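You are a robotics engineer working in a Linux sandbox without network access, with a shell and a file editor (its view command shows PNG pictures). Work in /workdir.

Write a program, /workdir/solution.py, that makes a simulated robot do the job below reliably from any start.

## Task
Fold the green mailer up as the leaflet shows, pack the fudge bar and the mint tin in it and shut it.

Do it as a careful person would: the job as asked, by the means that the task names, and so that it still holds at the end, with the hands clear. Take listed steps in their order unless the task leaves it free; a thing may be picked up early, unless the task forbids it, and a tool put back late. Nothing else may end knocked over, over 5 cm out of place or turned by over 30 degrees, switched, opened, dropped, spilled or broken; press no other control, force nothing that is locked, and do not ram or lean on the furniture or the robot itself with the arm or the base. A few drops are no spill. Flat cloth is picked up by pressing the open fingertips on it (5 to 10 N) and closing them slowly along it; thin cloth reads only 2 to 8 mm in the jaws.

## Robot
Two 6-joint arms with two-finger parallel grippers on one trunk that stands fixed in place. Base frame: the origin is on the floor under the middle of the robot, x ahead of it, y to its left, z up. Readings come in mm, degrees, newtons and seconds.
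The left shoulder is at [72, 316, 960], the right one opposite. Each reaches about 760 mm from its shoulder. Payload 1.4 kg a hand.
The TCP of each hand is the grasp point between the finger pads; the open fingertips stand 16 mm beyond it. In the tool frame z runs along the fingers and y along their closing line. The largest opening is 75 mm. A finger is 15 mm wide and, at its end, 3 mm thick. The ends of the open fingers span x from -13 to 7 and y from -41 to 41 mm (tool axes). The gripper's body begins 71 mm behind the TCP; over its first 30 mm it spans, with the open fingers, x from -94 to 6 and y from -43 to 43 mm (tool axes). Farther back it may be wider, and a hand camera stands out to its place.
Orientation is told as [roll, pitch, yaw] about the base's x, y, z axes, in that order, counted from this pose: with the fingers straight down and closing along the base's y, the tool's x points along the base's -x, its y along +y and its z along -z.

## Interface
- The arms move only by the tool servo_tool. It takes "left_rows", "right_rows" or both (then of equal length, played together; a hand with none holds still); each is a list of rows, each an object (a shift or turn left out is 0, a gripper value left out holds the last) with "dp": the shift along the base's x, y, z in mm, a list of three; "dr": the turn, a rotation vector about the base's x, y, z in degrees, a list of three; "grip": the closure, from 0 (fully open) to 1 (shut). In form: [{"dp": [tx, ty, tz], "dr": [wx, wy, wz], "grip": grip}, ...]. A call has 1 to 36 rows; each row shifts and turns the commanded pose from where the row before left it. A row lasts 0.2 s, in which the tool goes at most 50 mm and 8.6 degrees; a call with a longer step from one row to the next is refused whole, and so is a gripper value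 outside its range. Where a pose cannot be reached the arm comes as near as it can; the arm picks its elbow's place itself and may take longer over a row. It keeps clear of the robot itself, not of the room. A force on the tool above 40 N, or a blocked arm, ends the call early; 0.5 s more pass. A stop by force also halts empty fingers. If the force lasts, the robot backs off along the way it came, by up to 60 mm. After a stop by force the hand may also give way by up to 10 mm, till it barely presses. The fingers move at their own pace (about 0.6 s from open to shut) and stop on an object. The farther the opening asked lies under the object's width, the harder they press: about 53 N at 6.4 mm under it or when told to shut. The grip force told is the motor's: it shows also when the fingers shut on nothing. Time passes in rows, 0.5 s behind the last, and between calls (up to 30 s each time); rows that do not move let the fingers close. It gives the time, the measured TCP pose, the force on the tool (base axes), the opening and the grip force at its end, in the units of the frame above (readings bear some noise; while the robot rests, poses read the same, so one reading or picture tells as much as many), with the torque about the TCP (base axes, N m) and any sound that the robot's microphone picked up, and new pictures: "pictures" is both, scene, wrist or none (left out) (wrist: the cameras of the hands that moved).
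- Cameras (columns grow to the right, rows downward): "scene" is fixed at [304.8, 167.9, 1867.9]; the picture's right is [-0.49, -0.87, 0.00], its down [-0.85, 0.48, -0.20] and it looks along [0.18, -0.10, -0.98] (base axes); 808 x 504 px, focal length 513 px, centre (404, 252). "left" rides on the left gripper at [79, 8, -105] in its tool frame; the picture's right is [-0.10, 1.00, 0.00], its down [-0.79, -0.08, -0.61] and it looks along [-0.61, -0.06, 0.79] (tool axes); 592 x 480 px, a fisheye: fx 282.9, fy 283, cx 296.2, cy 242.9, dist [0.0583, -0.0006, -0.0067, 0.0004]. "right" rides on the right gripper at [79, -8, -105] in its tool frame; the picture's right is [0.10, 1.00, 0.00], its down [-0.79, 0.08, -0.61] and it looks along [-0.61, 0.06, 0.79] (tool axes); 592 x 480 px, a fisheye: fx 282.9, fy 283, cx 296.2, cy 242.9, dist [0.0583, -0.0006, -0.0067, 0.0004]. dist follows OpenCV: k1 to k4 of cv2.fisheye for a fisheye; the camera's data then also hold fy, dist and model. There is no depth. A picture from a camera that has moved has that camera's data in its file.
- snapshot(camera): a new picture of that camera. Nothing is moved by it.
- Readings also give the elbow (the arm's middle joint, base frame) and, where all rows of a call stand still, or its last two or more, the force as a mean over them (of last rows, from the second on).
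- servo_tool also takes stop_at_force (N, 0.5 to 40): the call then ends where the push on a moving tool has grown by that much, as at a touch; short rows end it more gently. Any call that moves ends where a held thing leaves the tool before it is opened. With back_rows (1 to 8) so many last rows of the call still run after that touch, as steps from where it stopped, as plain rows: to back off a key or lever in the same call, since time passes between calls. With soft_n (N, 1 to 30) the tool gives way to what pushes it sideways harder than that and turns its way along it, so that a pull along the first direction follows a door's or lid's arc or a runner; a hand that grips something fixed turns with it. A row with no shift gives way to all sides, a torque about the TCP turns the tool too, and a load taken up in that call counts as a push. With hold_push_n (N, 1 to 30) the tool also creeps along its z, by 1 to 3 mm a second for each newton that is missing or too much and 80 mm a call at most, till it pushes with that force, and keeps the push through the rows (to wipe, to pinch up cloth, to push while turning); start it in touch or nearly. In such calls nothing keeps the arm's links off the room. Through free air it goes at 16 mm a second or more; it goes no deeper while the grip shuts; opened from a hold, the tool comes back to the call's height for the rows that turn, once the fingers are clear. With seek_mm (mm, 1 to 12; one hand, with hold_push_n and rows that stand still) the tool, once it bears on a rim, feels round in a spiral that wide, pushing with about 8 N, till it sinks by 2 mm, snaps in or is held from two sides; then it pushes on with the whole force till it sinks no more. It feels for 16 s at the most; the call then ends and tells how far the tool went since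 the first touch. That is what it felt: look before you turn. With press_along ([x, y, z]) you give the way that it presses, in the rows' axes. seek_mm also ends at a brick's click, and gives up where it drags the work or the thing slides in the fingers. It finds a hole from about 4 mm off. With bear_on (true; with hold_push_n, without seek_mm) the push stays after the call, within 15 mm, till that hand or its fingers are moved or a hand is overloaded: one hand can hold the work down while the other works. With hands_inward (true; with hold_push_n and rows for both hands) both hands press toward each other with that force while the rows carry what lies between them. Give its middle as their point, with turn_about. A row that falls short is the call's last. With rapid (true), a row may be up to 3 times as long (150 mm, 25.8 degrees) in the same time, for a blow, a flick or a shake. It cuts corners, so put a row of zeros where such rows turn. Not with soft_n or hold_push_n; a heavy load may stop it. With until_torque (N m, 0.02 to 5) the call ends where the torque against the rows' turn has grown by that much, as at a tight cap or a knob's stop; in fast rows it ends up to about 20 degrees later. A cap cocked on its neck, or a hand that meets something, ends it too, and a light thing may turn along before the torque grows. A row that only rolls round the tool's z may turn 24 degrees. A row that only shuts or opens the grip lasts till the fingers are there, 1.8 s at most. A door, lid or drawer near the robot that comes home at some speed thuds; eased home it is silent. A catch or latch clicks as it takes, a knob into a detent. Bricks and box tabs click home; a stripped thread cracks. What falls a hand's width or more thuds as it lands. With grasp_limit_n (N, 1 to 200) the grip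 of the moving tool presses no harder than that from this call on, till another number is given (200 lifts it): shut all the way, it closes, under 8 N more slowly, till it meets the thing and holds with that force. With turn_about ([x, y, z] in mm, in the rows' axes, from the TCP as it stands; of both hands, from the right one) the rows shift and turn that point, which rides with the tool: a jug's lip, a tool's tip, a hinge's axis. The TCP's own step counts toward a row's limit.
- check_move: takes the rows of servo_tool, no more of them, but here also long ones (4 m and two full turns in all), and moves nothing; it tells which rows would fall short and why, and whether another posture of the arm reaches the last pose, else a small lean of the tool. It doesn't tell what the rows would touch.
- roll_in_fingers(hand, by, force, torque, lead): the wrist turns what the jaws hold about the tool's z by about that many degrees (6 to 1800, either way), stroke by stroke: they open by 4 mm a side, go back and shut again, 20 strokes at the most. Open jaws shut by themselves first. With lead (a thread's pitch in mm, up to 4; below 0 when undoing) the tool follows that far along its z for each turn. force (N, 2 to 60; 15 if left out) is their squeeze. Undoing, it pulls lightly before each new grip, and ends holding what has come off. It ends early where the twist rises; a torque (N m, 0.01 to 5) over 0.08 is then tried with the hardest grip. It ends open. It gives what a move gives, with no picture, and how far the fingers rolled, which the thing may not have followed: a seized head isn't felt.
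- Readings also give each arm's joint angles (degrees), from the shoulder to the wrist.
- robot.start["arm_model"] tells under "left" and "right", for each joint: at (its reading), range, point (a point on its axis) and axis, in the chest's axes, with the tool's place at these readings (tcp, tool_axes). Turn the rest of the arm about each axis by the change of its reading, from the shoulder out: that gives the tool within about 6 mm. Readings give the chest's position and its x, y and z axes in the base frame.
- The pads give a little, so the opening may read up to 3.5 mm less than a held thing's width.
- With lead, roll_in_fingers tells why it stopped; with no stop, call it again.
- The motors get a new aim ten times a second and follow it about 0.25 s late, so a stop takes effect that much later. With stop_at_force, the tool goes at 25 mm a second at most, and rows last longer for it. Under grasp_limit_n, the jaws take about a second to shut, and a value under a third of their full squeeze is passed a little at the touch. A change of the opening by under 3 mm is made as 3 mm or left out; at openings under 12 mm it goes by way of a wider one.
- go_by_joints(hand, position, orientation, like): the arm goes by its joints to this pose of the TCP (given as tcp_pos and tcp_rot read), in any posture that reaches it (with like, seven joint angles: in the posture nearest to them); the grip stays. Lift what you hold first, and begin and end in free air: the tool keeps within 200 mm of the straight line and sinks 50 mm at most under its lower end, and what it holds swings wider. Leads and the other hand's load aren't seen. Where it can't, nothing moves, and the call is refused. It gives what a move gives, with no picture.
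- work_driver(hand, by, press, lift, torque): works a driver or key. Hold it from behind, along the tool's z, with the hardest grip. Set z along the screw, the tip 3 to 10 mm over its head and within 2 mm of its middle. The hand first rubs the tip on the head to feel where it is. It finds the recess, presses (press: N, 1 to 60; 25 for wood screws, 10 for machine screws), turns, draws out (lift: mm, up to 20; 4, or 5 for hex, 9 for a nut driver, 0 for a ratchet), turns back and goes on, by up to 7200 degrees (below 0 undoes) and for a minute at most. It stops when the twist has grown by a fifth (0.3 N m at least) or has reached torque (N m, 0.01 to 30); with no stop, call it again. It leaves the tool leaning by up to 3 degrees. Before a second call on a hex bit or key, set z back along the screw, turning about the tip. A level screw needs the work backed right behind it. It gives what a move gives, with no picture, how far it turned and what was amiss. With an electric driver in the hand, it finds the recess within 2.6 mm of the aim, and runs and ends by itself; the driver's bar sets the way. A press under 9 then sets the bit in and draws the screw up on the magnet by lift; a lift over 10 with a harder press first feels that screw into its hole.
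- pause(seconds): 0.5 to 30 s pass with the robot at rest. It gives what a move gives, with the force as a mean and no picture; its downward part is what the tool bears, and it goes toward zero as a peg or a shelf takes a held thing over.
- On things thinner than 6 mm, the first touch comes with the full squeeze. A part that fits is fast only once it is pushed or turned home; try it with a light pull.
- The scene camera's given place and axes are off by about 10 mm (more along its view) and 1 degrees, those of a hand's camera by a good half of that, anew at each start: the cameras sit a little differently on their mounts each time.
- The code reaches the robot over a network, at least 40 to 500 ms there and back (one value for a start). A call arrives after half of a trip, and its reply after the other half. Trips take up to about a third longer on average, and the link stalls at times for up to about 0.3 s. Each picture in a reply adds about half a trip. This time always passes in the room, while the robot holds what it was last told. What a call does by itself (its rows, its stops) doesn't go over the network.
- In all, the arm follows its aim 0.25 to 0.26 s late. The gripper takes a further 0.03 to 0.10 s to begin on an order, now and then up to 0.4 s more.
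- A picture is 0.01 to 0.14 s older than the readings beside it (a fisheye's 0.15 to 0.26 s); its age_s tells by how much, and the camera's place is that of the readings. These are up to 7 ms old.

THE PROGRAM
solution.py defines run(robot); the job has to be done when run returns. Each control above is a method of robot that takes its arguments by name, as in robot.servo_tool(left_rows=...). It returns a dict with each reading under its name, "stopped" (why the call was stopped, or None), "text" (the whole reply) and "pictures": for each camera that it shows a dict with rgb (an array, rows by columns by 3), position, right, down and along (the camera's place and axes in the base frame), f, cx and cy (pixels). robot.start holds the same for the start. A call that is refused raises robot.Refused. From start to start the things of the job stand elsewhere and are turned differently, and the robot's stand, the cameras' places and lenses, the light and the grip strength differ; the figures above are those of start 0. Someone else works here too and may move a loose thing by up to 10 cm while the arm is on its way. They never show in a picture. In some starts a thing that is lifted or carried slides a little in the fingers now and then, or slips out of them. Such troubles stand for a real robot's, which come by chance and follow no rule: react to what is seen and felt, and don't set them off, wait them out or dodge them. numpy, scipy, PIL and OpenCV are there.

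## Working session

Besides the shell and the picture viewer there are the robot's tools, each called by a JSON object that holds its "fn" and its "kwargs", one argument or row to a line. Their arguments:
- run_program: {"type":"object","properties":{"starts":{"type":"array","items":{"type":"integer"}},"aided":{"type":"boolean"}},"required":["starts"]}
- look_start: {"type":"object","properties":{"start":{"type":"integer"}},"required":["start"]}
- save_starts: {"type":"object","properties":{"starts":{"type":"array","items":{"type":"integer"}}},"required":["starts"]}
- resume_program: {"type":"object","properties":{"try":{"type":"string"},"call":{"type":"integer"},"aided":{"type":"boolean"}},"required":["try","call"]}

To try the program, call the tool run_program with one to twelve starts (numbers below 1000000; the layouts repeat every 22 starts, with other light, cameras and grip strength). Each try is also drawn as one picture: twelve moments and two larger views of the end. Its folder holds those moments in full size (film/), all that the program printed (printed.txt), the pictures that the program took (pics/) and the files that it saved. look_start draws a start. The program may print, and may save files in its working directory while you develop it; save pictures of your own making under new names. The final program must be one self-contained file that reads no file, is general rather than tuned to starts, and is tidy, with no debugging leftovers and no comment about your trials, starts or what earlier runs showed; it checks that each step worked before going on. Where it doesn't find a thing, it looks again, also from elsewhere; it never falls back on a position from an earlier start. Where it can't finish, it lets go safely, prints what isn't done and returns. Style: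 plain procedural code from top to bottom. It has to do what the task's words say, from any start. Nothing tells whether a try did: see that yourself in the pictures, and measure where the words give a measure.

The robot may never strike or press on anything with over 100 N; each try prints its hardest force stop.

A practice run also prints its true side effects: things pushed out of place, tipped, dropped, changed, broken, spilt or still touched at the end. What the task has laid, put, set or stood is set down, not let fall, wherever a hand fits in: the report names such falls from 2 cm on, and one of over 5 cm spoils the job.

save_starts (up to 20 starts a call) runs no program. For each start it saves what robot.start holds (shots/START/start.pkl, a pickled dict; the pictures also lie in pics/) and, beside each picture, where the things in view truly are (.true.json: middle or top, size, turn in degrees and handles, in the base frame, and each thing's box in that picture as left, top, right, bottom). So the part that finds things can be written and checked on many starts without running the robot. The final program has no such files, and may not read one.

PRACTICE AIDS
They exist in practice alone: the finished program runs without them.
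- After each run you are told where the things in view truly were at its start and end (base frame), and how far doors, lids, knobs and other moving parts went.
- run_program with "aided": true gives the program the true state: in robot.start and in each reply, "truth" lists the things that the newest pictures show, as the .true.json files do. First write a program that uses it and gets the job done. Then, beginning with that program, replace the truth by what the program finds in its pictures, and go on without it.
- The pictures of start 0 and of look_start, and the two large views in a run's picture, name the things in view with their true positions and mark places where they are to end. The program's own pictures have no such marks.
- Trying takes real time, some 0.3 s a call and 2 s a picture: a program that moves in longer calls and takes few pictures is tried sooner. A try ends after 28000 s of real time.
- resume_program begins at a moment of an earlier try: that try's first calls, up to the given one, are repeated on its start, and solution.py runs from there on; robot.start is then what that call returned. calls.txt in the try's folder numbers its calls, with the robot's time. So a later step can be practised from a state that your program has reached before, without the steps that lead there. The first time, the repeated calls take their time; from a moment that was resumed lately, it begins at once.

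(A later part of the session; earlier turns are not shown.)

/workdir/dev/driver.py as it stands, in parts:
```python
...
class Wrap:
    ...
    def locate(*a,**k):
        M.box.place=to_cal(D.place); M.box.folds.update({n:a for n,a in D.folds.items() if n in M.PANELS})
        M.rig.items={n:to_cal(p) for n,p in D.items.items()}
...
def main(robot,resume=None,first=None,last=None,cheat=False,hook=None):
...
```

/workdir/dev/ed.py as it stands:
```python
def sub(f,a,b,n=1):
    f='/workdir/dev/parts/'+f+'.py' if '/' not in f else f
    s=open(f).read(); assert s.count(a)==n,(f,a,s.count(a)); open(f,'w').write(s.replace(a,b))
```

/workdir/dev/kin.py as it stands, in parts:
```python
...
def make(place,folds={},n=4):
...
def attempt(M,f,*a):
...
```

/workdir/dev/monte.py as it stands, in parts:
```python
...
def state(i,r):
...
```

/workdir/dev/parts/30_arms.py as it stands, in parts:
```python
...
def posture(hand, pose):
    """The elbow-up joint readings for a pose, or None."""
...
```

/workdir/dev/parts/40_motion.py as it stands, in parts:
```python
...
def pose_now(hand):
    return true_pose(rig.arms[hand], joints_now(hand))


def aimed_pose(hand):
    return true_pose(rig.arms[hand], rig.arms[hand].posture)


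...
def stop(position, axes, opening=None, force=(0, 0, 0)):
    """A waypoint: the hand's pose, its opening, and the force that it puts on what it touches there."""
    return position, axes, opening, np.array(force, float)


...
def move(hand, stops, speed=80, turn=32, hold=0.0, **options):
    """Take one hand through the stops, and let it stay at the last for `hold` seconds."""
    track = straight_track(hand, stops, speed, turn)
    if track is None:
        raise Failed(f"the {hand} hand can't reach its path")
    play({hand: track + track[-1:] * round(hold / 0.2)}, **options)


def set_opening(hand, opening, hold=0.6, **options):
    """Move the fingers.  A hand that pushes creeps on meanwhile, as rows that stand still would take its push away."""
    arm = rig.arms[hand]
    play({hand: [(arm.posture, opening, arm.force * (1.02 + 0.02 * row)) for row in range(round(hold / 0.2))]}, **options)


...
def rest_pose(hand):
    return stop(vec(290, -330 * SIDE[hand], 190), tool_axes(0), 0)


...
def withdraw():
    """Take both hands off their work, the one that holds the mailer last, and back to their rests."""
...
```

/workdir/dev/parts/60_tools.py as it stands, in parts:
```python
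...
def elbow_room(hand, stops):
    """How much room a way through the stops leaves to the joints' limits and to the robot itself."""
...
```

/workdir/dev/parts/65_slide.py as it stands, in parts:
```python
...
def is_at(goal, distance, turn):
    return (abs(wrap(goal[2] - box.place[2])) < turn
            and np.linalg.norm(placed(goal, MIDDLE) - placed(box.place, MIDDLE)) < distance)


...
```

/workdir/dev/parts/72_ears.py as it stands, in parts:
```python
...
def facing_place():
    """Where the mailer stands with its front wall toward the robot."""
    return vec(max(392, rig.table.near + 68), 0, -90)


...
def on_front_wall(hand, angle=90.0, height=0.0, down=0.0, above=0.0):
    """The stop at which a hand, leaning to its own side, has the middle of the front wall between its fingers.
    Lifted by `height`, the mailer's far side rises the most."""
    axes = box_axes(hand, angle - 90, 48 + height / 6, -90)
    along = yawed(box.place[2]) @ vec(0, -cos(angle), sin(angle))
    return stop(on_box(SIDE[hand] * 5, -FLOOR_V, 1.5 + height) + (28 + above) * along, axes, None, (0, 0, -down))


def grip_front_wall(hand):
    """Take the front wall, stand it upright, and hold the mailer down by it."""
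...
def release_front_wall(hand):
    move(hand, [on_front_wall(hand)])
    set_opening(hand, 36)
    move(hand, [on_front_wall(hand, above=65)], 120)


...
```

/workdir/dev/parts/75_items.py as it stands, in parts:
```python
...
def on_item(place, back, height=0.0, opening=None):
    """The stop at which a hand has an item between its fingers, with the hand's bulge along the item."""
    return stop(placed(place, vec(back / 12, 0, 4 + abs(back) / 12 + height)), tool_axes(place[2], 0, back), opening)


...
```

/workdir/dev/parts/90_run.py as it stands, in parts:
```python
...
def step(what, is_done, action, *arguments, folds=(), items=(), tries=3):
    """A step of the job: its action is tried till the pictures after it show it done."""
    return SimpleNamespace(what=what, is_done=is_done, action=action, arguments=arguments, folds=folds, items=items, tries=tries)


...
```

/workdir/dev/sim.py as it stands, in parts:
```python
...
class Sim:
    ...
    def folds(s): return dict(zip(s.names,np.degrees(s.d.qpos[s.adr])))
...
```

```bash
cd /workdir && grep -h -E "carry:[0-9]+ . @-?[23][0-9],[-0-9]+,(8|9)[0-9] " runs/06[368]*/log.txt runs/08*/log.txt | grep -v "w5[45]" | sed -E 's/carry:[0-9]+ //' | cut -c1-130 | awk '{print}' | head -70
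```

```text
303 l @-32,5,89 e-1,-2,-0 F-3,-2,-1 w47.2/8 fudg416,29,-180,78,1 
316 r @34,4,88 e3,-3,-0 F5,-3,0 w47.7/11 mint418,-37,-179,80,1 
347 l @-34,4,87 e-2,-2,-2 F-0,1,-0 w46.8/9 fudg400,37,179,76,1 
360 r @33,6,87 e2,-1,-2 F2,-2,0 w47.8/12 box398,2,-91 fudg400,38,179,3,0 mint398,-34,180,75,1 
315 l @-34,3,89 e-2,-4,-0 F-2,-1,-0 w46.8/9 fudg405,29,-2,80,2 
328 r @33,5,88 e1,-2,-1 F3,-3,-1 w47.9/10 mint406,-34,-1,79,1 
296 l @-32,5,86 e-1,-2,-3 F-3,-3,-1 w46.9/5 fudg400,33,-1,78,1 
312 l @-35,5,87 e-4,-2,-2 F-5,-3,-2 w47.2/7 fudg408,37,179,78,1 
325 r @33,7,88 e2,1,-1 F4,-3,-1 w47.7/11 mint410,-32,180,79,1 
333 l @-32,6,87 e-1,-1,-2 F3,2,-2 w46.8/8 fudg407,30,0,79,1 
346 r @33,5,88 e1,-2,-1 F1,-2,0 w47.9/10 mint411,-35,0,80,1 
330 l @-35,5,85 e-3,-1,-4 F-5,-4,-1 w47.2/7 fudg398,37,179,78,2 
343 r @34,5,89 e2,-2,0 F2,-2,0 w47.9/9 mint401,-30,178,81,0 
275 l @-34,4,87 e-2,-3,-1 F-3,-3,-1 w47.1/8 fudg398,31,-2,78,1 
288 r @34,4,88 e3,-2,-1 F2,-2,-0 w47.9/12 mint401,-36,-1,80,1 
286 l @-33,5,87 e-1,-2,-2 F-5,-4,0 w46.4/8 fudg395,34,-1,76,1 
299 r @32,6,88 e0,-1,-1 F4,-2,-0 w47.8/8 mint393,-31,0,80,1 
295 l @-32,4,87 e-1,-3,-2 F-3,-2,-1 w47.5/5 fudg413,34,-1,77,1 
320 r @35,5,87 e4,-2,-2 F2,-2,-0 w47.8/9 mint420,-32,0,78,1 
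293 l @-33,5,89 e-1,-2,0 F-3,-3,-1 w47.1/6 fudg402,33,179,79,2 
306 r @34,7,86 e2,-0,-3 F3,-2,-0 w47.7/8 mint405,-32,179,78,1 
319 l @-33,5,89 e-1,-2,-0 F-5,-3,-1 w46.9/8 fudg409,32,179,80,2 
346 r @34,4,87 e3,-3,-2 F3,-4,-1 w47.8/9 mint408,-34,179,80,1 
311 l @-35,4,87 e-3,-3,-2 F-4,-3,-1 w46.8/10 fudg398,30,-1,79,2 
324 r @33,5,86 e2,-2,-3 F5,-4,-1 w47.9/10 mint398,-38,-1,79,1 
304 l @-34,4,87 e-2,-3,-2 F-5,-3,0 w46.7/9 fudg408,33,0,78,1 
317 r @33,6,88 e1,-1,-1 F4,-2,-1 w47.6/14 mint411,-35,179,77,1 
360 l @-34,5,85 e-3,-2,-4 F-6,-3,-1 w47.0/9 fudg404,37,-1,77,1 
373 r @35,0,88 e4,-7,-1 F3,-2,-1 w47.5/11 mint405,-33,-1,79,1 
300 l @-31,5,88 e0,-2,-0 F-4,-2,-1 w47.3/5 fudg401,31,179,78,1 
313 r @32,8,88 e0,1,-1 F4,-2,-1 w47.6/7 mint404,-31,-1,76,0 
339 l @-34,6,88 e-3,-1,-1 F-2,-3,-1 w47.1/6 fudg402,37,179,77,1 
352 r @34,6,88 e2,-1,-1 F3,-2,1 w47.6/14 box397,3,-92 fudg402,39,178,3,0 mint400,-33,178,76,0 
342 l @-31,4,87 e1,-3,-1 F-2,-0,0 w47.3/7 fudg397,36,-180,80,1 
355 r @34,8,89 e3,1,-0 F3,-1,-0 w47.9/10 mint408,-27,180,83,0 
336 l @-32,1,88 e-0,-6,-1 F-6,-4,-2 w46.9/8 fudg387,30,-1,79,1 
349 r @32,5,83 e1,-2,-6 F4,-2,-1 w47.5/8 mint395,-34,-1,75,1 
312 l @-33,4,88 e-2,-3,-1 F-6,-3,-1 w47.0/6 fudg394,33,-1,79,1 
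325 r @34,6,87 e3,-1,-1 F3,-3,-0 w47.7/14 mint389,-33,179,78,1 
319 l @-32,4,87 e-1,-3,-2 F-3,-2,-1 w46.9/9 fudg410,24,-2,80,1 
332 r @33,4,87 e2,-3,-2 F2,-2,-0 w47.7/12 mint411,-42,-1,80,1 
302 l @-34,2,85 e-2,-5,-4 F-5,-3,-1 w46.7/7 fudg402,36,179,76,1 
315 r @36,5,88 e4,-2,-1 F3,-2,0 w47.9/13 mint403,-34,180,80,1 
335 l @-33,6,87 e-2,-1,-2 F-5,-4,-1 w47.3/7 fudg396,36,179,81,1 
348 r @31,7,87 e-1,-0,-2 F-1,1,-1 w47.9/8 mint397,-27,179,80,1 
290 l @-33,5,87 e-2,-2,-2 F-4,-3,-1 w47.0/6 fudg416,28,-1,77,2 
303 r @33,7,88 e1,0,-1 F5,-3,-0 w47.3/12 box416,8,-90 fudg416,37,-1,3,0 mint426,-36,-1,76,1 
325 l @-35,5,89 e-3,-2,-0 F-6,-4,0 w46.6/10 fudg410,31,-2,79,1 
338 r @32,5,89 e1,-2,-0 F5,-3,-1 w47.9/11 mint407,-35,-2,80,1 
305 l @-33,6,88 e-2,-1,-1 F-4,-2,-1 w47.1/7 fudg410,37,179,76,1 
318 r @38,5,87 e7,-2,-2 F5,-3,-0 w47.5/7 box406,81,-91 fudg411,112,179,3,0 mint407,-37,179,65,1 
331 r @33,5,90 e2,-1,1 F8,-5,-1 w47.9/9 mint452,92,-178,79,1 
318 l @-34,4,87 e-2,-3,-2 F-2,-1,-1 w47.3/6 fudg408,32,179,78,1 
331 r @33,5,87 e2,-2,-2 F-1,1,0 w47.6/12 mint403,-33,179,78,1 
```

```bash
cd /workdir && cat dev/ed.py && cat > /tmp/e1.py <<'EOF'
import sys; sys.path.insert(0,'dev')
from ed import sub
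sub('40_motion', '''def width_now(hand):''', '''def lag(hand):
    return np.linalg.norm(pose_now(hand)[0] - aimed_pose(hand)[0])


def width_now(hand):''')
sub('78_lid', '''if not 22 < width_now(hand) < 51 or np.linalg.norm(pose_now(hand)[0] - aimed_pose(hand)[0]) > 21:''', '''if not 22 < width_now(hand) < 54 or lag(hand) > 21:''')
sub('78_lid', 'TUCK_V + 38, -gap', 'TUCK_V + 41, -gap')
sub('75_items', '''    """Pick an item up, and set it down at the end of the way, a list of (place, height)."""''',
 '''    """Pick an item up, and set it down at the end of the way, a list of (place, height).  If it meets something
    there, it is taken back."""''')
sub('75_items', '''    move(hand, [on_item(goal, back, floor + 14)], 70, hold=0.2)
''', '''    move(hand, [on_item(goal, back, floor + 14)], 70, hold=0.2)
    if lag(hand) > 16:
        move(hand, [on_item(place, back, height) for place, height in way[-2::-1] + [(start, 16)]], 130, 40)
        goal, floor = start, 0
''')
sub('75_items', '(beside, 82), (goal, 82)', '(beside, 98), (goal, 98)')
sub('75_items', 'way[-2][1] + 20)], 80)', 'max(way[-2][1], 36))], 80)')
sub('72_ears', '''def fold_ear(hand, end):''', '''def has_strayed():
    return len(box.latched) == 2 and box.folds["lid"] < 25 and not is_at(facing_place(), 28, 8)


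def put_back():
    """Stand the mailer where it belongs, with the hand that has the most room at its front wall."""
    hand = max(HANDS, key=lambda hand: elbow_room(hand, [stop(*on_front_wall(hand, above=above)[:2], 56) for above in (60, 0)]))
    grip_front_wall(hand)
    release_front_wall(hand)


def fold_ear(hand, end):''')
sub('90_run', '''def carry_out(step):
    for _ in range(step.tries):
        if step.is_done():
            return
        try:
            step.action(*step.arguments)
        except Failed as trouble:
            print(f"While {step.what}: {trouble}.")
            withdraw()
        locate(step.folds, step.items)
''', '''def attempt(step, action, *arguments):
    try:
        action(*arguments)
    except Failed as trouble:
        print(f"While {step.what}: {trouble}.")
        withdraw()
    locate(step.folds, step.items)


def carry_out(step):
    for _ in range(step.tries):
        if step.is_done():
            return
        if has_strayed():
            attempt(step, put_back)
        attempt(step, step.action, *step.arguments)
''')
EOF
python3 /tmp/e1.py; grep -n "lid_give" dev/parts/*.py; cat dev/driver.py | head -150
```

```text
def sub(f,a,b,n=1):
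    f='/workdir/dev/parts/'+f+'.py' if '/' not in f else f
    s=open(f).read(); assert s.count(a)==n,(f,a,s.count(a)); open(f,'w').write(s.replace(a,b))
dev/parts/55_calib.py:108:    box.place, box.latched, box.lid_give = vec(400, 0, 0), set(), 10
dev/parts/78_lid.py:86:    box.folds["lid"], box.lid_give = 0, 25
dev/parts/78_lid.py:127:    swing(hand, [clawing(hand, lean + share * box.lid_give, tuck, 62, *moments, 7) for share, tuck, *moments in (
dev/parts/78_lid.py:129:    move(hand, [leading(lean + box.lid_give + 3, 46)], 50)
dev/parts/78_lid.py:131:    for lid in np.linspace(lean + box.lid_give + 16, 65, 5):
"""dev harness: builds the program from parts, logs every call with the truth, saves state for resume"""
import sys,os,glob,types,pickle,time,traceback; import numpy as np, cv2
np.set_printoptions(precision=1,suppress=True,linewidth=200)
def source(): return ''.join(open(f).read() for f in sorted(glob.glob('/workdir/dev/parts/*.py')))
def build():
    M=types.ModuleType('main'); src=source(); exec(compile(src,'main','exec'),M.__dict__); M._src=src; return M
def short(n): return {'floor':'floor','front':'F','back':'B','lid':'L','tuck':'T'}.get(n) or ''.join(w[0] for w in n.split())
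NAME={'front wall':'front','back wall':'back','lid':'lid','tuck':'tuck','tuck flap':'tuck','lid tuck':'tuck'}
for h in('left','right'): NAME.update({f'{h} front ear':f'{h} front ear',f'{h} back ear':f'{h} back ear',f'{h} lid wing':f'{h} wing',f'{h} outer wall':f'{h} outer',f'{h} wall top':f'{h} top',f'{h} inner wall':f'{h} inner'})
fm=lambda v,f='%.0f':','.join(f%x for x in v)
D=types.SimpleNamespace(n=0,folds={},place=None,gauge=None,items={},fresh=set(),tilt=0,z=0,shown={})
def P(*a): print(*a,file=open('log.txt','a'))
def note(r):
    D.fresh=set()
    for t in r.get('truth') or []:
        n=t['name']
        if n=='green mailer': D.place=np.array([*t['centre'][:2],t['yaw']],float); D.tilt=t['tilt']; D.z=t['centre'][2]-741; D.fresh.add('floor')
        elif 'now' in t and n.startswith('green mailer'):
            k=NAME.get(n[13:],n[13:]); D.folds[k]=t['now']; D.fresh.add(k)
        elif n in('fudge bar','mint tin'): D.items[n]=np.array([*t['centre'][:2],t['yaw'],t['centre'][2]-749,t['tilt']],float)
class Wrap:
    def __init__(s,robot): s.r=robot; s.start=robot.start; s.Refused=robot.Refused
    def __getattr__(s,k):
        f=getattr(s.r,k)
        def call(**kw):
            r=f(**kw); D.n+=1; note(r); D.last=r; return r
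        return call
def to_cal(p):
    a,b=D.gauge; d=b[2]-a[2]; c,s=np.cos(np.radians(d)),np.sin(np.radians(d)); return np.r_[b[:2]+np.array([[c,-s],[s,c]])@(p[:2]-a[:2]),p[2]+d]
def attach(M,robot,resume=None):
    note(robot.start); W=Wrap(robot); open('program.py','w').write(M._src)
    if resume:
        rig,box,d=pickle.load(open(resume,'rb')); M.rig.__dict__.update(rig); M.box.__dict__.update(box); D.__dict__.update(d); note(robot.start); M.rig.robot=W; M.rig.reply=robot.start
    play=M.send
    def logged(tracks,**k):
        fr=sys._getframe(1)
        while fr.f_code.co_name in('play','move','travel','set_opening','rest','work','hold_down','let_up','move_both','swing','bear_down'): fr=fr.f_back
        try: r=play(tracks,**k)
        finally:
            Y=M.yawed(M.box.place[2]); R=M.rig.reply
            ch=[f'{short(n)}={a:.0f}' for n,a in D.folds.items() if abs(a-D.shown.get(n,0))>1.5]; D.shown.update({n:a for n,a in D.folds.items() if abs(a-D.shown.get(n,0))>1.5})
            pl=fm(D.place)+('/z%.0f,t%.0f'%(D.z,D.tilt) if D.tilt or D.z else '') if D.place is not None else ''
            if pl!=D.shown.get('pl'): ch.insert(0,'box'+pl); D.shown['pl']=pl
            for n,p in D.items.items():
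                if fm(p)!=D.shown.get(n): ch.append(n[:4]+fm(p)); D.shown[n]=fm(p)
            P('%d %s:%d'%(D.n,fr.f_code.co_name,fr.f_lineno),*['%s @%s e%s F%s w%.1f/%.0f'%(h[0],fm((M.pose_now(h)[0]-M.on_box(0,0,0))@Y),fm((M.pose_now(h)[0]-M.aimed_pose(h)[0])@Y),fm(np.array(R[h+'_wrist_force'])@Y),M.width_now(h),R[h+'_finger_force']) for h in tracks],*ch,(R['stopped'] or '')[:80],*[l[:110] for l in R['text'].split('\n') if l.strip() and not l.startswith(('t:','left_','right_','chest','left joints','right joints','truth','stopped'))][:3])
        return r
    M.send=logged; return W
def save(M,tag):
    rig={k:v for k,v in M.rig.__dict__.items() if k not in('robot','reply')}; d={k:v for k,v in D.__dict__.items() if k!='last'}
    pickle.dump((rig,dict(M.box.__dict__),d),open(f'{tag}.pkl','wb')); P(f'== {tag} call {D.n} t={M.rig.reply["t"]:.0f}')
def use_truth(M):
    def locate(*a,**k):
        M.box.place=to_cal(D.place); M.box.folds.update({n:a for n,a in D.folds.items() if n in M.PANELS})
        M.rig.items={n:to_cal(p) for n,p in D.items.items()}
    M.locate=locate; locate()
def snap(M,tag,*cams):
    for c in cams:
        r=M.rig.robot.snapshot(camera=c); cv2.imwrite(f'{tag}_{c}.png',r['pictures'][c]['rgb'][...,::-1])
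def begin(robot,G,resume=None,truth=True):
    M=build(); W=attach(M,robot,resume and f'/workdir/runs/{resume}.pkl')
    if not resume:
        M.get_ready(W); views=M.calibrate(8); M.map_table(views); pickle.dump(views,open('views.pkl','wb'))
        if D.place is not None: D.gauge=(D.place.copy(),M.box.place.copy())
        P('gauge',D.gauge,len(views),M.rig.table)
        for h,a in M.rig.arms.items(): P(h,a.offsets,a.shift,a.tip_shift,a.camera[0]-a.mount[0])
    if truth: use_truth(M)
    if not resume: save(M,'cal')
    G.update({k:v for k,v in M.__dict__.items() if k[0]!='_' and k!='run'}); return M
def offline(state,G):
    M=build(); rig,box,d=pickle.load(open(f'/workdir/runs/{state}.pkl','rb')); M.rig.__dict__.update(rig); M.box.__dict__.update(box); D.__dict__.update(d)
    G.update({k:v for k,v in M.__dict__.items() if k[0]!='_' and k!='run'}); return M

# ---- full-flow harness
def truth_now(M):
    if D.gauge is None or D.place is None: return None
    return dict(place=to_cal(D.place),folds=dict(D.folds),items={n:to_cal(p) for n,p in D.items.items()},raw={n:p.copy() for n,p in D.items.items()})
def main(robot,resume=None,first=None,last=None,cheat=False,hook=None):
    M=build(); W=attach(M,robot,resume and f'/workdir/runs/{resume}.pkl'); os.makedirs('looks',exist_ok=True)
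    def say(*a,**k): P('PRINT',*a); print(*a,**k)
    M.print=say
    take,shots,shares=M.take_views,[],[]
    def take_views(*names):
        out=[]
        for name in names:
            pic=M.rig.robot.snapshot(camera=name)['pictures'][name]; v=M.make_view(name,pic); out.append(v)
            shots.append(dict(name=name,pic={k:x for k,x in pic.items() if k!='rgb'},png=cv2.imencode('.png',pic['rgb'])[1],reply={k:x for k,x in M.rig.reply.items() if k not in('pictures','text','truth')}))
        return out
    M.take_views=take_views
    def state(): return pickle.dumps(({k:v for k,v in M.rig.__dict__.items() if k not in('robot','reply')},dict(M.box.__dict__)))
    def watched(fname,report):
        f=getattr(M,fname)
        def g(*a,**k):
            shots.clear(); shares.clear(); before=state(); t=time.process_time(); err=None
            try: return f(*a,**k)
            except M.Failed as e: err=e; raise
            finally:
                if shots:
                    T=truth_now(M); pickle.dump(dict(fn=fname,args=a,kw=k,before=before,shots=list(shots),truth=T),open('looks/%04d.pkl'%D.n,'wb'))
                    P('%d %s n=%d cpu%.0f'%(D.n,fname.upper(),len(shots),time.process_time()-t),report(T,*a,**k),err or '')
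                    if cheat and T and fname!='calibrate':
                        M.box.place=T['place']; M.box.folds.update({n:x for n,x in T['folds'].items() if n in M.PANELS}); M.rig.items.update(T['items'])
        setattr(M,fname,g)
    def rep_box(T,a=(),items=()):
        s=fm(M.box.place)+(' err '+fm(np.r_[(M.box.place-T['place'])[:2],M.wrap(M.box.place[2]-T['place'][2])],'%.1f') if T else '')
        return s+' '+' '.join('%s=%.0f'%(short(n),M.box.folds[n])+('/%.0f'%T['folds'].get(n,-99) if T else '') for n in a)+' '+rep_items(T,items)+' share '+fm(shares,'%.2f')
    def rep_items(T,a):
        return ' '.join(n[:4]+' '+fm(p)+(' err '+fm(np.r_[(p-T['items'][n])[:2],M.wrap(2*(p[2]-T['items'][n][2]))/2],'%.1f') if T and n in T['items'] else '') for n,p in M.rig.items.items() if n in a)
    watched('locate',rep_box)
    cal=M.calibrate
    def calibrate(n):
        views=cal(n)
        if D.place is not None: D.gauge=(D.place.copy(),M.box.place.copy())
        P('gauge',D.gauge,len(views))
        for h,a in M.rig.arms.items(): P(h,a.offsets,a.shift,a.tip_shift,a.camera[0]-a.mount[0])
        return views
    M.calibrate=calibrate; watched('calibrate',lambda T,n:'')
    item=M.fit_item
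    def fit_item(name,views):
        r=item(name,views)
        if len(views)==1:
            T=truth_now(M); pickle.dump(dict(fn='fit_item',args=(name,),before=state(),shots=shots[-1:],truth=T),open('looks/%04d.pkl'%D.n,'wb'))
            P(D.n,'PREGRASP',name,None if r is None else fm(r),'was',fm(M.rig.items[name]),'true',T and name in T['items'] and fm(T['items'][name]))
        return r
    M.fit_item=fit_item
    fit=M.fit_mailer
    def fit_mailer(*a):
        r=fit(*a); shares.append(r[2]); return r
    M.fit_mailer=fit_mailer
    job,carry=M.job,M.carry_out; count=[first or 0]
    M.job=lambda:job()[first or 0:last]
    def carry_out(step):
        if count[0]==0 and not resume: P(M.rig.table); save(M,'s00')
        P('--',count[0],step.what); n=D.n; carry(step); count[0]+=1
        if D.n!=n: save(M,'s%02d'%count[0])
    M.carry_out=carry_out
    if resume:
        M.get_ready=lambda r:None; M.survey=lambda:None
        M.box.__dict__.setdefault('latched',set())
        M.rig.__dict__.setdefault('clicks',0)
        M.box.__dict__.setdefault('lid_give',10); M.rig.__dict__.setdefault('wall',M.rig.table.left+10)
    if hook: hook(M)
    try: M.run(W)
    except Exception: P(traceback.format_exc()); raise
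    finally: P('END call %d t=%.0f'%(D.n,M.rig.reply['t']),' '.join('%s=%.0f'%(short(n),a) for n,a in D.folds.items()))
    return M
```

```bash
cd /workdir && cat dev/monte.py; cat dev/stub.py
```

```text
"""kinematic Monte Carlo of single steps with perturbed box places and arm offsets"""
import sys; sys.path.insert(0,'/workdir/dev')
import numpy as np,types,collections
from kin import make,attempt
E=lambda h,a:{h+' back ear':a,h+' front ear':a}
S=lambda h:{h+' '+p:90 for p in('outer','top','inner','front ear','back ear')}
def state(i,r):
    f={}
    if i==6: f.update(floor=3,front=r.uniform(14,28),back=6)
    if i>=7: f.update(front=r.uniform(14,28),back=r.uniform(68,86),lid=r.uniform(-2,4))
    if i>=8: f.update(front=r.uniform(74,88))
    if i>=10: f.update(E('left',92))
    if i>=11: f.update(E('right',92))
    if i>=12: f.update(S('right'),front=90,back=90)
    if i>=13: f.update(S('left'))
    if i>=15: f.update(tuck=r.uniform(-3,5))
    if i>=16: f['right wing']=100
    if i>=17: f['left wing']=100
    if i>=18: f.update(tuck=r.uniform(54,68),lid=r.uniform(-12,-3))
    return f
def one(i,seed):
    r=np.random.default_rng(seed*100+i)
    if i<=8:
        flip=r.random()<.3; place=(r.uniform(330,445),(35 if flip else -45)+r.uniform(-35,35),(180 if flip else 0)+r.uniform(-8,8))
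    else: place=(r.uniform(375,420),r.uniform(-18,18),-90+r.uniform(-5,5))
    M=make(place,state(i,r),n=int(r.integers(20)))
    for h,a in M.rig.arms.items():
        a.offsets=r.normal(0,1,6)*[.5,.8,1,2.7,1.6,2.3]+[0,0,0,1,0,0]; a.shift=r.normal(0,3,3); a.aim=a.posture=M.posture(h,M.rest_pose(h))
    near=np.clip(place[0]-r.uniform(80,200),165,335); far=max(near+430,place[0]+240)
    M.rig.table=types.SimpleNamespace(near=near,far=far,left=600,right=-500)
    M.rig.fixtures=np.mgrid[far:far+1,-450:451:25,20:321:25].reshape(3,-1).T.astype(float)
    if i>=12: M.box.latched={'right'}
    M.grip_card=lambda h,f:M.set_opening(h,0); M.width_now=lambda h:(40 if i==18 else 9) if M.rig.arms[h].opening==0 else M.rig.arms[h].opening
    M.rig.reply.update(left_finger_force=10,right_finger_force=10)
    seat=M.seat_tabs; M.seat_tabs=lambda h:(M.box.latched.add(h),seat(h))
    s=M.job()[i]; res=attempt(M,s.action,*s.arguments); W=dict(M.worst)
    if 'FAIL' not in res:
        for h in M.HANDS:
            q=attempt(M,M.rest,h)
            if 'FAIL' in q: res='FAIL rest '+h
    return i,seed,np.round(place),res,min(W.values(),key=lambda w:w[0])[:2] if W else (99,0),min(W.values(),key=lambda w:w[2])[2:] if W else (99,0)
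if __name__=='__main__':
    from multiprocessing import Pool
    import driver; L=driver.source().split('\n'); N=int(sys.argv[1])
    with Pool(2) as p:
        for i in map(int,sys.argv[2:]):
            R=p.starmap(one,[(i,s) for s in range(N)]); F=[r for r in R if 'FAIL' in r[3]]
            print('step',i,'fails',len(F),'/',N,*[(r[1],r[2].tolist(),r[3]) for r in F[:5]])
            print('   joint',*['%.0f%s%s'%(*r[4],r[2].astype(int).tolist()) for r in sorted(R,key=lambda r:r[4][0])[:4]])
            print('   guard',*['%.0f@%d%s'%(*r[5],r[2].astype(int).tolist()) for r in sorted(R,key=lambda r:r[5][0])[:6]],'n<2:',sum(r[5][0]<2 for r in R),flush=True)
import sys; sys.path.insert(0,'/workdir/dev')
import driver
def run(robot): driver.main(robot)
```

```bash
cd /workdir && sed -i 's/box.lid_give = vec(400, 0, 0), set(), 10/box.lid_give = vec(400, 0, 0), set(), 11/' dev/parts/55_calib.py && cat > dev/monte_back.py <<'EOF'
import sys; sys.path.insert(0,'/workdir/dev')
import numpy as np,types
from kin import make,attempt
from monte import state
def one(seed):
    r=np.random.default_rng(seed); i=int(r.integers(13,19)); a=r.uniform(0,6.3); d=r.uniform(30,130)
    place=(400+max(-60,d*np.cos(a)),d*np.sin(a),-90+r.uniform(-25,25))
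    M=make(place,state(i,r),n=int(r.integers(20)))
    for h,a in M.rig.arms.items():
        a.offsets=r.normal(0,1,6)*[.5,.8,1,2.7,1.6,2.3]+[0,0,0,1,0,0]; a.shift=r.normal(0,3,3); a.aim=a.posture=M.posture(h,M.rest_pose(h))
    near=r.uniform(200,330); far=near+430
    M.rig.table=types.SimpleNamespace(near=near,far=far,left=500,right=-500); M.rig.wall=510
    M.rig.fixtures=np.mgrid[far:far+1,-450:451:25,20:321:25].reshape(3,-1).T.astype(float)
    M.box.latched={'right','left'}
    M.grip_card=lambda h,f:M.set_opening(h,0); M.width_now=lambda h:3 if M.rig.arms[h].opening==0 else M.rig.arms[h].opening
    res=attempt(M,M.put_back); W=dict(M.worst)
    return i,np.round(place).tolist(),res,min(W.values(),key=lambda w:w[2])[2] if W else 99
if __name__=='__main__':
    from multiprocessing import Pool
    with Pool(2) as p: R=p.map(one,range(60))
    for r in R:
        if 'FAIL' in r[2] or r[3]<2: print(r)
    print(len(R))
EOF
OMP_NUM_THREADS=1 python3 dev/monte_back.py; time OMP_NUM_THREADS=1 python3 dev/dryjob.py ':' 0 1 2 3 4 5 2>&1 | tail -12 | cut -c1-250
```

```text
60
0 near340 far805 -470..630 1:j23/g97 ->[402, -438, 0] 2:j18/g99 2:j22/g99 5:j12/g66 6:j20/g61 7:j21/g18 8:j20/g66 9:j20/g39 10:j20/g39 11:j20/g26 12:j20/g26 13:j23/g47 14:j30/g78 15:j20/g44 16:j20/g44 17:j21/g70 18:j22/g88
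1 near170 far665 -515..560 0:j25/g63 ->[350, 440, 0] 1:j23/g85 ->[350, -440, 0] 2:j25/g64 5:j17/g67 6:j20/g61 7:j21/g21 8:j20/g41 9:j20/g24 10:j20/g24 11:j20/g26 12:j20/g26 13:j24/g26 14:j24/g26 15:j20/g45 16:j20/g45 17:j21/g54 18:j22/g77
2 near280 far755 -490..645 0:j22/g85 ->[350, 440, 0] 1:j24/g45 ->[350, -440, 0] 2:j22/g76 2:j16/g96 2:j22/g69 5:j18/g67 6:j20/g61 7:j21/g21 8:j20/g39 9:j20/g24 10:j20/g24 11:j20/g26 12:j20/g26 13:j23/g26 14:j23/g26 15:j20/g45 16:j20/g45 17:j21/g54 18
3 near176 far620 -425..705 0:j23/g85 ->[350, 440, 0] 1:j23/g85 ->[350, -393, 0] 2:j25/g22 2:j25/g14 2:j25/g39 5:j18/g67 6:j20/g61 7:j21/g21 8:j20/g43 9:j20/g24 10:j20/g24 11:j20/g26 12:j20/g26 13:j23/g26 14:j22/g26 15:j20/g45 16:j20/g45 17:j21/g54 18
4 near225 far720 -540..580 0:j21/g84 ->[350, 440, 0] 1:j24/g85 ->[350, -440, 0] 2:j23/g27 2:j24/g36 2:j25/g8 5:j18/g68 6:j20/g61 7:j21/g21 8:j20/g39 9:j20/g24 10:j20/g24 11:j20/g26 12:j20/g26 13:j23/g26 14:j23/g26 15:j20/g45 16:j20/g45 17:j21/g54 18:
5 near185 far665 -535..590 0:j23/g85 ->[350, 440, 0] 1:j23/g85 ->[350, -440, 0] 2:j24/g45 2:j23/g51 5:j19/g74 6:j20/g61 7:j21/g19 8:j19/g41 9:j20/g24 10:j20/g24 11:j20/g26 12:j20/g26 13:j23/g26 14:j23/g26 15:j20/g45 16:j20/g45 17:j21/g54 18:j22/g77
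real	1m21.831s
user	2m40.200s
sys	0m0.310s
```

```bash
cd /workdir
cat > solution.py <<'EOF'
import sys; sys.path.insert(0,'/workdir/dev')
import driver
def run(robot): driver.main(robot,'083_start60/s16',16,hook=lambda M:setattr(M.box,'lid_give',11))
EOF
```

```text
(no output)
```

{"fn": "resume_program", "kwargs": {
  "try": "083_start60",
  "call": 364,
  "aided": true
}}

```text
start 60: the program ran to its end; ended at 840 s after 78 calls; force stops 0; side effects: none; picture: runs/084_start60/film.png
truly, at the start (base frame, mm): green mailer middle [505.0, -84.0, 741.0], turned 6.0 degrees; fudge bar middle [380.0, 235.0, 749.0], turned -153.0 degrees; green mailer inside top [505.0, -80.0, 743.0], turned 6.0 degrees; mint tin middle [563.0, -403.0, 749.0], turned -148.0 degrees; green mailer left front ear middle [400.0, -182.0, 741.0], turned to -0.0 degrees (shut 90.0, open 0.0); green mailer left lid wing middle [382.0, 79.0, 741.0], turned to 0.0 degrees (shut 90.0, open 0.0); green mailer left wall top middle [346.0, -101.0, 741.0], turned to -0.0 degrees (shut 90.0, open 0.0); green mailer left inner wall middle [312.0, -105.0, 741.0], turned to -0.0 degrees (shut 90.0, open 0.0); green mailer left outer wall middle [381.0, -97.0, 741.0], turned to -0.0 degrees (shut 90.0, open 0.0); green mailer left back ear middle [382.0, -10.0, 741.0], turned to 0.0 degrees (shut 90.0, open 0.0); green mailer lid middle [487.0, 90.0, 741.0], turned to -0.0 degrees (shut 90.0, open 0.0); green mailer front wall middle [515.0, -171.0, 741.0], turned to 0.0 degrees (shut 90.0, open 0.0); green mailer tuck flap middle [478.0, 172.0, 741.0], turned to -0.0 degrees (shut 90.0, open 0.0); green mailer back wall middle [496.0, 4.0, 741.0], turned to -0.0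 degrees (shut 90.0, open 0.0); green mailer right lid wing middle [591.0, 101.0, 741.0], turned to 0.0 degrees (shut 90.0, open 0.0); green mailer right front ear middle [629.0, -158.0, 741.0], turned to -0.0 degrees (shut 90.0, open 0.0)
truly, at the end (base frame, mm): green mailer middle [415.0, 9.0, 741.0], turned -89.0 degrees; green mailer left wall top middle [413.0, 99.0, 805.0], turned to 88.2 degrees (shut 90.0, open 0.0); green mailer right wall top middle [417.0, -81.0, 805.0], turned to 87.0 degrees (shut 90.0, open 0.0); green mailer left outer wall middle [413.0, 103.0, 773.0], turned to 89.6 degrees (shut 90.0, open 0.0); green mailer left inner wall middle [413.0, 96.0, 774.0], turned to 91.1 degrees (shut 90.0, open 0.0); green mailer left lid wing middle [414.0, 88.0, 779.0], turned to 98.5 degrees (shut 90.0, open 0.0); green mailer right outer wall middle [417.0, -84.0, 773.0], turned to 89.6 degrees (shut 90.0, open 0.0); green mailer right inner wall middle [416.0, -77.0, 774.0], turned to 92.3 degrees (shut 90.0, open 0.0); green mailer right lid wing middle [417.0, -69.0, 779.0], turned to 98.5 degrees (shut 90.0, open 0.0); green mailer front wall middle [358.0, 8.0, 773.0], turned to 89.2 degrees (shut 90.0, open 0.0); green mailer lid middle [415.0, 9.0, 802.0], turned to 91.2 degrees (shut 90.0, open 0.0); green mailer tuck flap middle [361.0, 8.0, 772.0], turned to 88.4 degrees (shut 90.0, open 0.0); green mailer back wall middle [471.0, 10.0, 773.0], turned to 91.2 degrees (shut 90.0, open 0.0)
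truly, parts that move: green mailer left front ear turns from 90 (shut) to 0 (open) degrees: -0 at the start, -11 to 160.8 on the way, 89.5 at the end; green mailer left lid wing turns from 90 (shut) to 0 (open) degrees: 0 at the start, 0 to 172 on the way, 98.5 at the end; green mailer left wall top turns from 90 (shut) to 0 (open) degrees: -0 at the start, -0 to 88.9 on the way, 88.2 at the end; green mailer left inner wall turns from 90 (shut) to 0 (open) degrees: -0 at the start, -0 to 107 on the way, 91.1 at the end; green mailer left outer wall turns from 90 (shut) to 0 (open) degrees: -0 at the start, -0 to 90.4 on the way, 89.6 at the end; green mailer left back ear turns from 90 (shut) to 0 (open) degrees: 0 at the start, -28.8 to 145.3 on the way, 89.5 at the end; green mailer lid turns from 90 (shut) to 0 (open) degrees: -0 at the start, -29.4 to 91.2 on the way, 91.2 at the end; green mailer front wall turns from 90 (shut) to 0 (open) degrees: 0 at the start, 0 to 140.2 on the way, 89.2 at the end
The mailer is folded, packed and shut.
```

```bash
cd /workdir && sed -n 1,16p runs/084_start60/log.txt | cut -c1-200; grep -E "shut_lid|LOCATE" runs/084_start60/log.txt | sed -E 's/ fudg.*//; s/ mint.*//' | tail -24| cut -c1-150
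cat > solution.py <<'EOF'
import sys; sys.path.insert(0,'/workdir/dev')
import driver
def run(robot): driver.main(robot,'083_start44/s18',18,hook=lambda M:setattr(M.box,'lid_give',11))
EOF
```

```text
-- 16 folding the left wing
365 grip_front_wall:1308 r @4,-56,93 e-1,1,4 F-2,3,-1 w55.9/0 
366 grip_front_wall:1309 r @5,-54,34 e-0,2,4 F-0,0,0 w55.9/0 
367 grip_card:1019 r @6,-57,30 e1,-1,1 F1,-1,-0 w2.7/21 box450,128,-87/z1,t0 fudg452,161,-177,3,0 mint460,92,-177,3,0 
368 grip_front_wall:1312 r @6,-57,31 e1,-0,-1 F-1,1,1 w2.7/21 box450,128,-88/z1,t0 
369 grip_front_wall:1314 r @4,-55,32 e-1,2,-0 F-4,2,0 w2.7/22 box402,6,-90/z1,t0 fudg405,38,-179,3,0 mint410,-31,-179,3,0 
370 grip_front_wall:1315 r @4,-56,29 e-1,0,-1 F-1,-0,11 w2.7/21 
371 release_front_wall:1320 r @4,-55,31 e-1,1,2 F0,-3,3 w2.7/22 
372 release_front_wall:1321 r @4,-56,31 e-1,1,1 F-0,-0,-1 w35.3/0 box402,6,-90 
373 release_front_wall:1322 r @7,-59,91 e2,-2,-4 F-1,1,-2 w35.3/0 
374 looks:917 r @329,-102,189 e-1,0,-1 F-0,2,0 w0.0/0 
377 LOCATE n=3 cpu2 400,4,-89 err 4.8,0.3,0.7 L=-0/1 T=7/1 lw=1/0  share 0.90 
378 grip_tuck:1608 r @65,48,251 e3,1,0 F0,-2,-1 w49.8/0 
379 grip_tuck:1609 r @11,54,206 e1,1,5 F1,0,2 w49.8/0 
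380 grip_card:1019 r @12,53,202 e2,-0,1 F1,-0,1 w2.3/25 box406,5,-89 T=6 fudg407,38,-178,3,0 mint413,-31,-179,3,0 
381 fold_wing:1631 r @12,52,200 e2,-1,-1 F2,-2,8 w2.3/25 
377 LOCATE n=3 cpu2 400,4,-89 err 4.8,0.3,0.7 L=-0/1 T=7/1 lw=1/0  share 0.90 
402 LOCATE n=3 cpu2 407,4,-88 err 5.9,0.6,0.3 L=1/1 T=12/1 lw=96/99  share 0.89 
419 LOCATE n=3 cpu2 407,5,-88 err 5.1,0.9,0.7 L=-9/-11 T=59/63  share 0.92 
420 shut_lid:1702 r @8,95,220 e3,0,0 F-0,-3,-0 w61.9/0 
421 shut_lid:1703 r @8,79,195 e3,2,-3 F-1,9,0 w61.9/0 
422 shut_lid:1704 r @6,65,188 e1,-0,-8 F1,-6,-1 w61.9/0 L=-6 T=68 
423 shut_lid:1704 r @7,54,183 e2,1,-8 F-0,4,2 w61.9/0 L=-3 T=77 
424 shut_lid:1704 r @8,47,176 e4,1,-10 F0,6,2 w61.9/0 T=88 
425 shut_lid:1704 r @7,41,167 e6,-1,-11 F-0,-5,1 w61.9/0 L=1 T=98 
426 shut_lid:1704 r @8,40,159 e7,-1,-12 F2,3,4 w61.9/1 L=2 T=109 
427 shut_lid:1706 r @8,18,145 e3,-11,-9 F1,1,4 w46.0/2 box411,6,-88 L=15 T=116
428 shut_lid:1707 r @7,17,145 e2,-12,-9 F1,-2,5 w42.2/12 box411,7,-88
429 shut_lid:1714 r @6,9,143 e1,1,2 F2,4,7 w42.2/11 L=18 
430 shut_lid:1714 r @6,-3,135 e1,3,6 F2,1,5 w42.2/11 box412,7,-88 L=29
431 shut_lid:1714 r @3,-16,122 e-2,2,7 F2,-1,4 w41.0/15 box415,9,-88 L=43
432 shut_lid:1714 r @2,-23,106 e-3,3,8 F-1,1,3 w40.3/11 box417,11,-88 L=56
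433 shut_lid:1714 r @3,-29,89 e-2,2,8 F-0,1,5 w40.3/11 L=67 
434 shut_lid:1715 r @2,-29,90 e-3,3,9 F-1,-0,3 w61.9/0 box418,11,-88 L=65 F=88 T=104 
435 shut_lid:1716 r @1,-32,90 e1,13,8 F2,-0,4 w62.3/1 box415,9,-89
436 shut_lid:1717 r @-1,-40,67 e-1,11,-1 F-1,-1,8 w62.3/1 L=91 T=88 
437 shut_lid:1718 r @-2,-46,72 e-2,5,4 F1,-2,0 w62.3/0 
438 shut_lid:1719 r @1,-53,145 e1,-2,-3 F0,-1,-1 w62.3/0 
442 LOCATE n=3 cpu2 409,7,-89 err 0.7,0.6,0.0 L=95/91 T=85/88 lw=96/98 rw=102/98  share 0.91 
```

{"fn": "resume_program", "kwargs": {
  "try": "083_start44",
  "call": 378,
  "aided": true
}}

```text
start 44: the program ran to its end; ended at 779 s after 23 calls; force stops 0; side effects: none; picture: runs/085_start44/film.png
truly, at the start (base frame, mm): green mailer middle [486.0, 257.0, 741.0], turned -158.0 degrees; fudge bar middle [556.0, 481.0, 749.0], turned -37.0 degrees; green mailer inside top [487.0, 253.0, 743.0], turned -158.0 degrees; mint tin middle [545.0, -156.0, 749.0], turned 26.0 degrees; chocolate mousse middle [400.0, -600.0, 769.0], turned -90.0 degrees; green mailer right front ear middle [347.0, 295.0, 741.0], turned to -0.0 degrees (shut 90.0, open 0.0); pistachio mousse middle [400.0, -675.0, 769.0], turned -90.0 degrees; green mailer front wall middle [453.0, 338.0, 741.0], turned to 0.0 degrees (shut 90.0, open 0.0); green mailer right inner wall middle [305.0, 185.0, 741.0], turned to -0.0 degrees (shut 90.0, open 0.0); green mailer right wall top middle [337.0, 198.0, 741.0], turned to -0.0 degrees (shut 90.0, open 0.0); green mailer right outer wall middle [369.0, 211.0, 741.0], turned to -0.0 degrees (shut 90.0, open 0.0); raspberry mousse middle [400.0, -750.0, 769.0], turned -90.0 degrees
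truly, at the end (base frame, mm): green mailer middle [423.0, 7.0, 741.0], turned -88.0 degrees; green mailer left wall top middle [420.0, 97.0, 805.0], turned to 88.8 degrees (shut 90.0, open 0.0); green mailer left outer wall middle [420.0, 101.0, 773.0], turned to 89.6 degrees (shut 90.0, open 0.0); green mailer right wall top middle [425.0, -83.0, 805.0], turned to 87.7 degrees (shut 90.0, open 0.0); green mailer left inner wall middle [420.0, 93.0, 774.0], turned to 90.5 degrees (shut 90.0, open 0.0); green mailer left lid wing middle [421.0, 86.0, 779.0], turned to 98.6 degrees (shut 90.0, open 0.0); green mailer right outer wall middle [425.0, -86.0, 773.0], turned to 89.6 degrees (shut 90.0, open 0.0); green mailer right inner wall middle [425.0, -79.0, 774.0], turned to 91.6 degrees (shut 90.0, open 0.0); green mailer right lid wing middle [426.0, -71.0, 779.0], turned to 99.5 degrees (shut 90.0, open 0.0); chocolate mousse middle [400.0, -600.0, 769.0], turned -90.0 degrees; green mailer lid middle [423.0, 7.0, 802.0], turned to 91.3 degrees (shut 90.0, open 0.0); green mailer front wall middle [366.0, 5.0, 773.0], turned to 89.3 degrees (shut 90.0, open 0.0); green mailer tuck flap middle [369.0, 5.0, 772.0], turned to 88.3 degrees (shut 90.0, open 0.0); pistachio mousse middle [400.0, -675.0, 769.0], turned -90.0 degrees; green mailer back wall middle [478.0, 9.0, 773.0], turned to 91.1 degrees (shut 90.0, open 0.0)
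truly, parts that move: green mailer right front ear turns from 90 (shut) to 0 (open) degrees: -0 at the start, -7.8 to 153.8 on the way, 89.5 at the end; green mailer front wall turns from 90 (shut) to 0 (open) degrees: 0 at the start, 0 to 138.7 on the way, 89.3 at the end; green mailer right inner wall turns from 90 (shut) to 0 (open) degrees: -0 at the start, -0 to 110.5 on the way, 91.6 at the end; green mailer right wall top turns from 90 (shut) to 0 (open) degrees: -0 at the start, -0 to 92.9 on the way, 87.7 at the end; green mailer right outer wall turns from 90 (shut) to 0 (open) degrees: -0 at the start, -0 to 90.4 on the way, 89.6 at the end; green mailer right back ear turns from 90 (shut) to 0 (open) degrees: 0 at the start, -27.9 to 148.4 on the way, 89.5 at the end; green mailer back wall turns from 90 (shut) to 0 (open) degrees: -0 at the start, -0 to 148.3 on the way, 91.1 at the end; green mailer left front ear turns from 90 (shut) to 0 (open) degrees: -0 at the start, -7.8 to 152.2 on the way, 89.5 at the end
The mailer is folded, packed and shut.
```

```bash
cd /workdir && grep -E "shut_lid|LOCATE" runs/085_start44/log.txt | sed -E 's/ fudg.*//; s/ mint.*//' | tail -24| cut -c1-150; cp dev/stub.py solution.py; cat dev/brief.py
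```

```text
379 shut_lid:1702 r @6,98,220 e1,2,2 F-0,5,1 w61.9/0 
380 shut_lid:1703 r @7,81,194 e2,2,-1 F-1,6,0 w61.9/0 
381 shut_lid:1704 r @6,69,188 e1,2,-5 F0,3,2 w61.9/0 L=-6 T=65 
382 shut_lid:1704 r @7,58,184 e2,1,-7 F-0,8,2 w61.9/0 L=-4 T=74 
383 shut_lid:1704 r @6,51,177 e3,2,-9 F0,4,2 w61.9/0 L=-1 T=82 
384 shut_lid:1704 r @6,48,170 e3,3,-10 F-1,4,4 w62.2/0 T=94 
385 shut_lid:1704 r @6,41,160 e3,-1,-10 F0,5,3 w62.2/0 L=4 T=103 
386 shut_lid:1706 r @6,21,147 e1,-10,-8 F1,-7,4 w45.9/1 box415,3,-88 L=13 T=115
387 shut_lid:1707 r @6,21,147 e1,-11,-9 F1,0,6 w37.2/12 box416,3,-88
388 shut_lid:1714 r @4,12,145 e-1,1,2 F1,1,7 w37.2/11 L=16 
389 shut_lid:1714 r @4,-1,138 e-1,3,8 F2,4,6 w37.0/11 L=26 
390 shut_lid:1714 r @2,-16,125 e-3,1,9 F0,0,5 w36.1/14 box418,5,-88 L=40
391 shut_lid:1714 r @1,-27,106 e-4,-1,7 F-0,1,4 w33.9/12 box420,7,-88 L=56
392 shut_lid:1714 r @1,-33,86 e-4,-2,5 F0,0,4 w32.8/14 box422,7,-88 L=69
393 shut_lid:1715 r @4,-34,82 e-1,-3,1 F-0,-1,2 w61.9/1 box423,7,-88 L=66 T=105
394 shut_lid:1716 r @1,-35,86 e1,10,4 F0,1,2 w62.2/1 
395 shut_lid:1717 r @-1,-46,65 e-1,5,-3 F1,-1,8 w61.9/0 F=89 L=91 T=88 
396 shut_lid:1718 r @-2,-48,69 e-2,2,1 F-0,1,-2 w61.9/0 
397 shut_lid:1719 r @-0,-50,148 e-0,0,-0 F2,-4,-0 w61.9/0 
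401 LOCATE n=3 cpu2 414,6,-88 err 3.5,-2.9,0.3 L=87/91 T=85/88 lw=102/99 rw=106/100  share 0.97 
"""one line per step attempt of the given runs"""
import sys,re,glob
for d in sys.argv[1:]:
    out=[]; cur=None
    for l in open(d+'/log.txt'):
        if l.startswith('-- '): cur=l.split()[1]
        elif ' LOCATE ' in l:
            m=re.search(r'n=(\d+).*?err (\S+)(.*) share (\S+)(.*)',l) or re.search(r'n=(\d+) cpu\d+ (\S+)(.*) share (\S+)(.*)',l)
            folds=' '.join(f for f in re.findall(r'\b\w+=-?\d+(?:/-?\d+)?',m[3]) if cur in('6','7') and f[0] in'FB' or cur in('9','10') and f[0]==('l' if cur=='9' else 'r') or cur=='10' and f[0] in'FB' or cur in('11','12') and f[0] in'lr' or cur in('15','16') and f[1]=='w' or cur in('17','18') or cur=='5' and f[0]=='F')
            try: e=max(abs(float(x)) for x in m[2].split(',')[:2])
            except ValueError: e=0
            out.append('[%s%s%s%s%s%s]'%(cur,' '+folds if folds else '',' n'+m[1] if m[1]!='3' else '',' e%.0f'%e if 4<e<100 else '',' s'+m[4] if float(m[4].split(',')[0])<.75 else '',m[5].rstrip()))
        elif l.startswith(('PRINT','END','Traceback')) or 'Error' in l: out.append('\n   '+l.strip()[:150 if l.startswith('END') else 110]+'\n  ')
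    print(d,' '.join(out))
```

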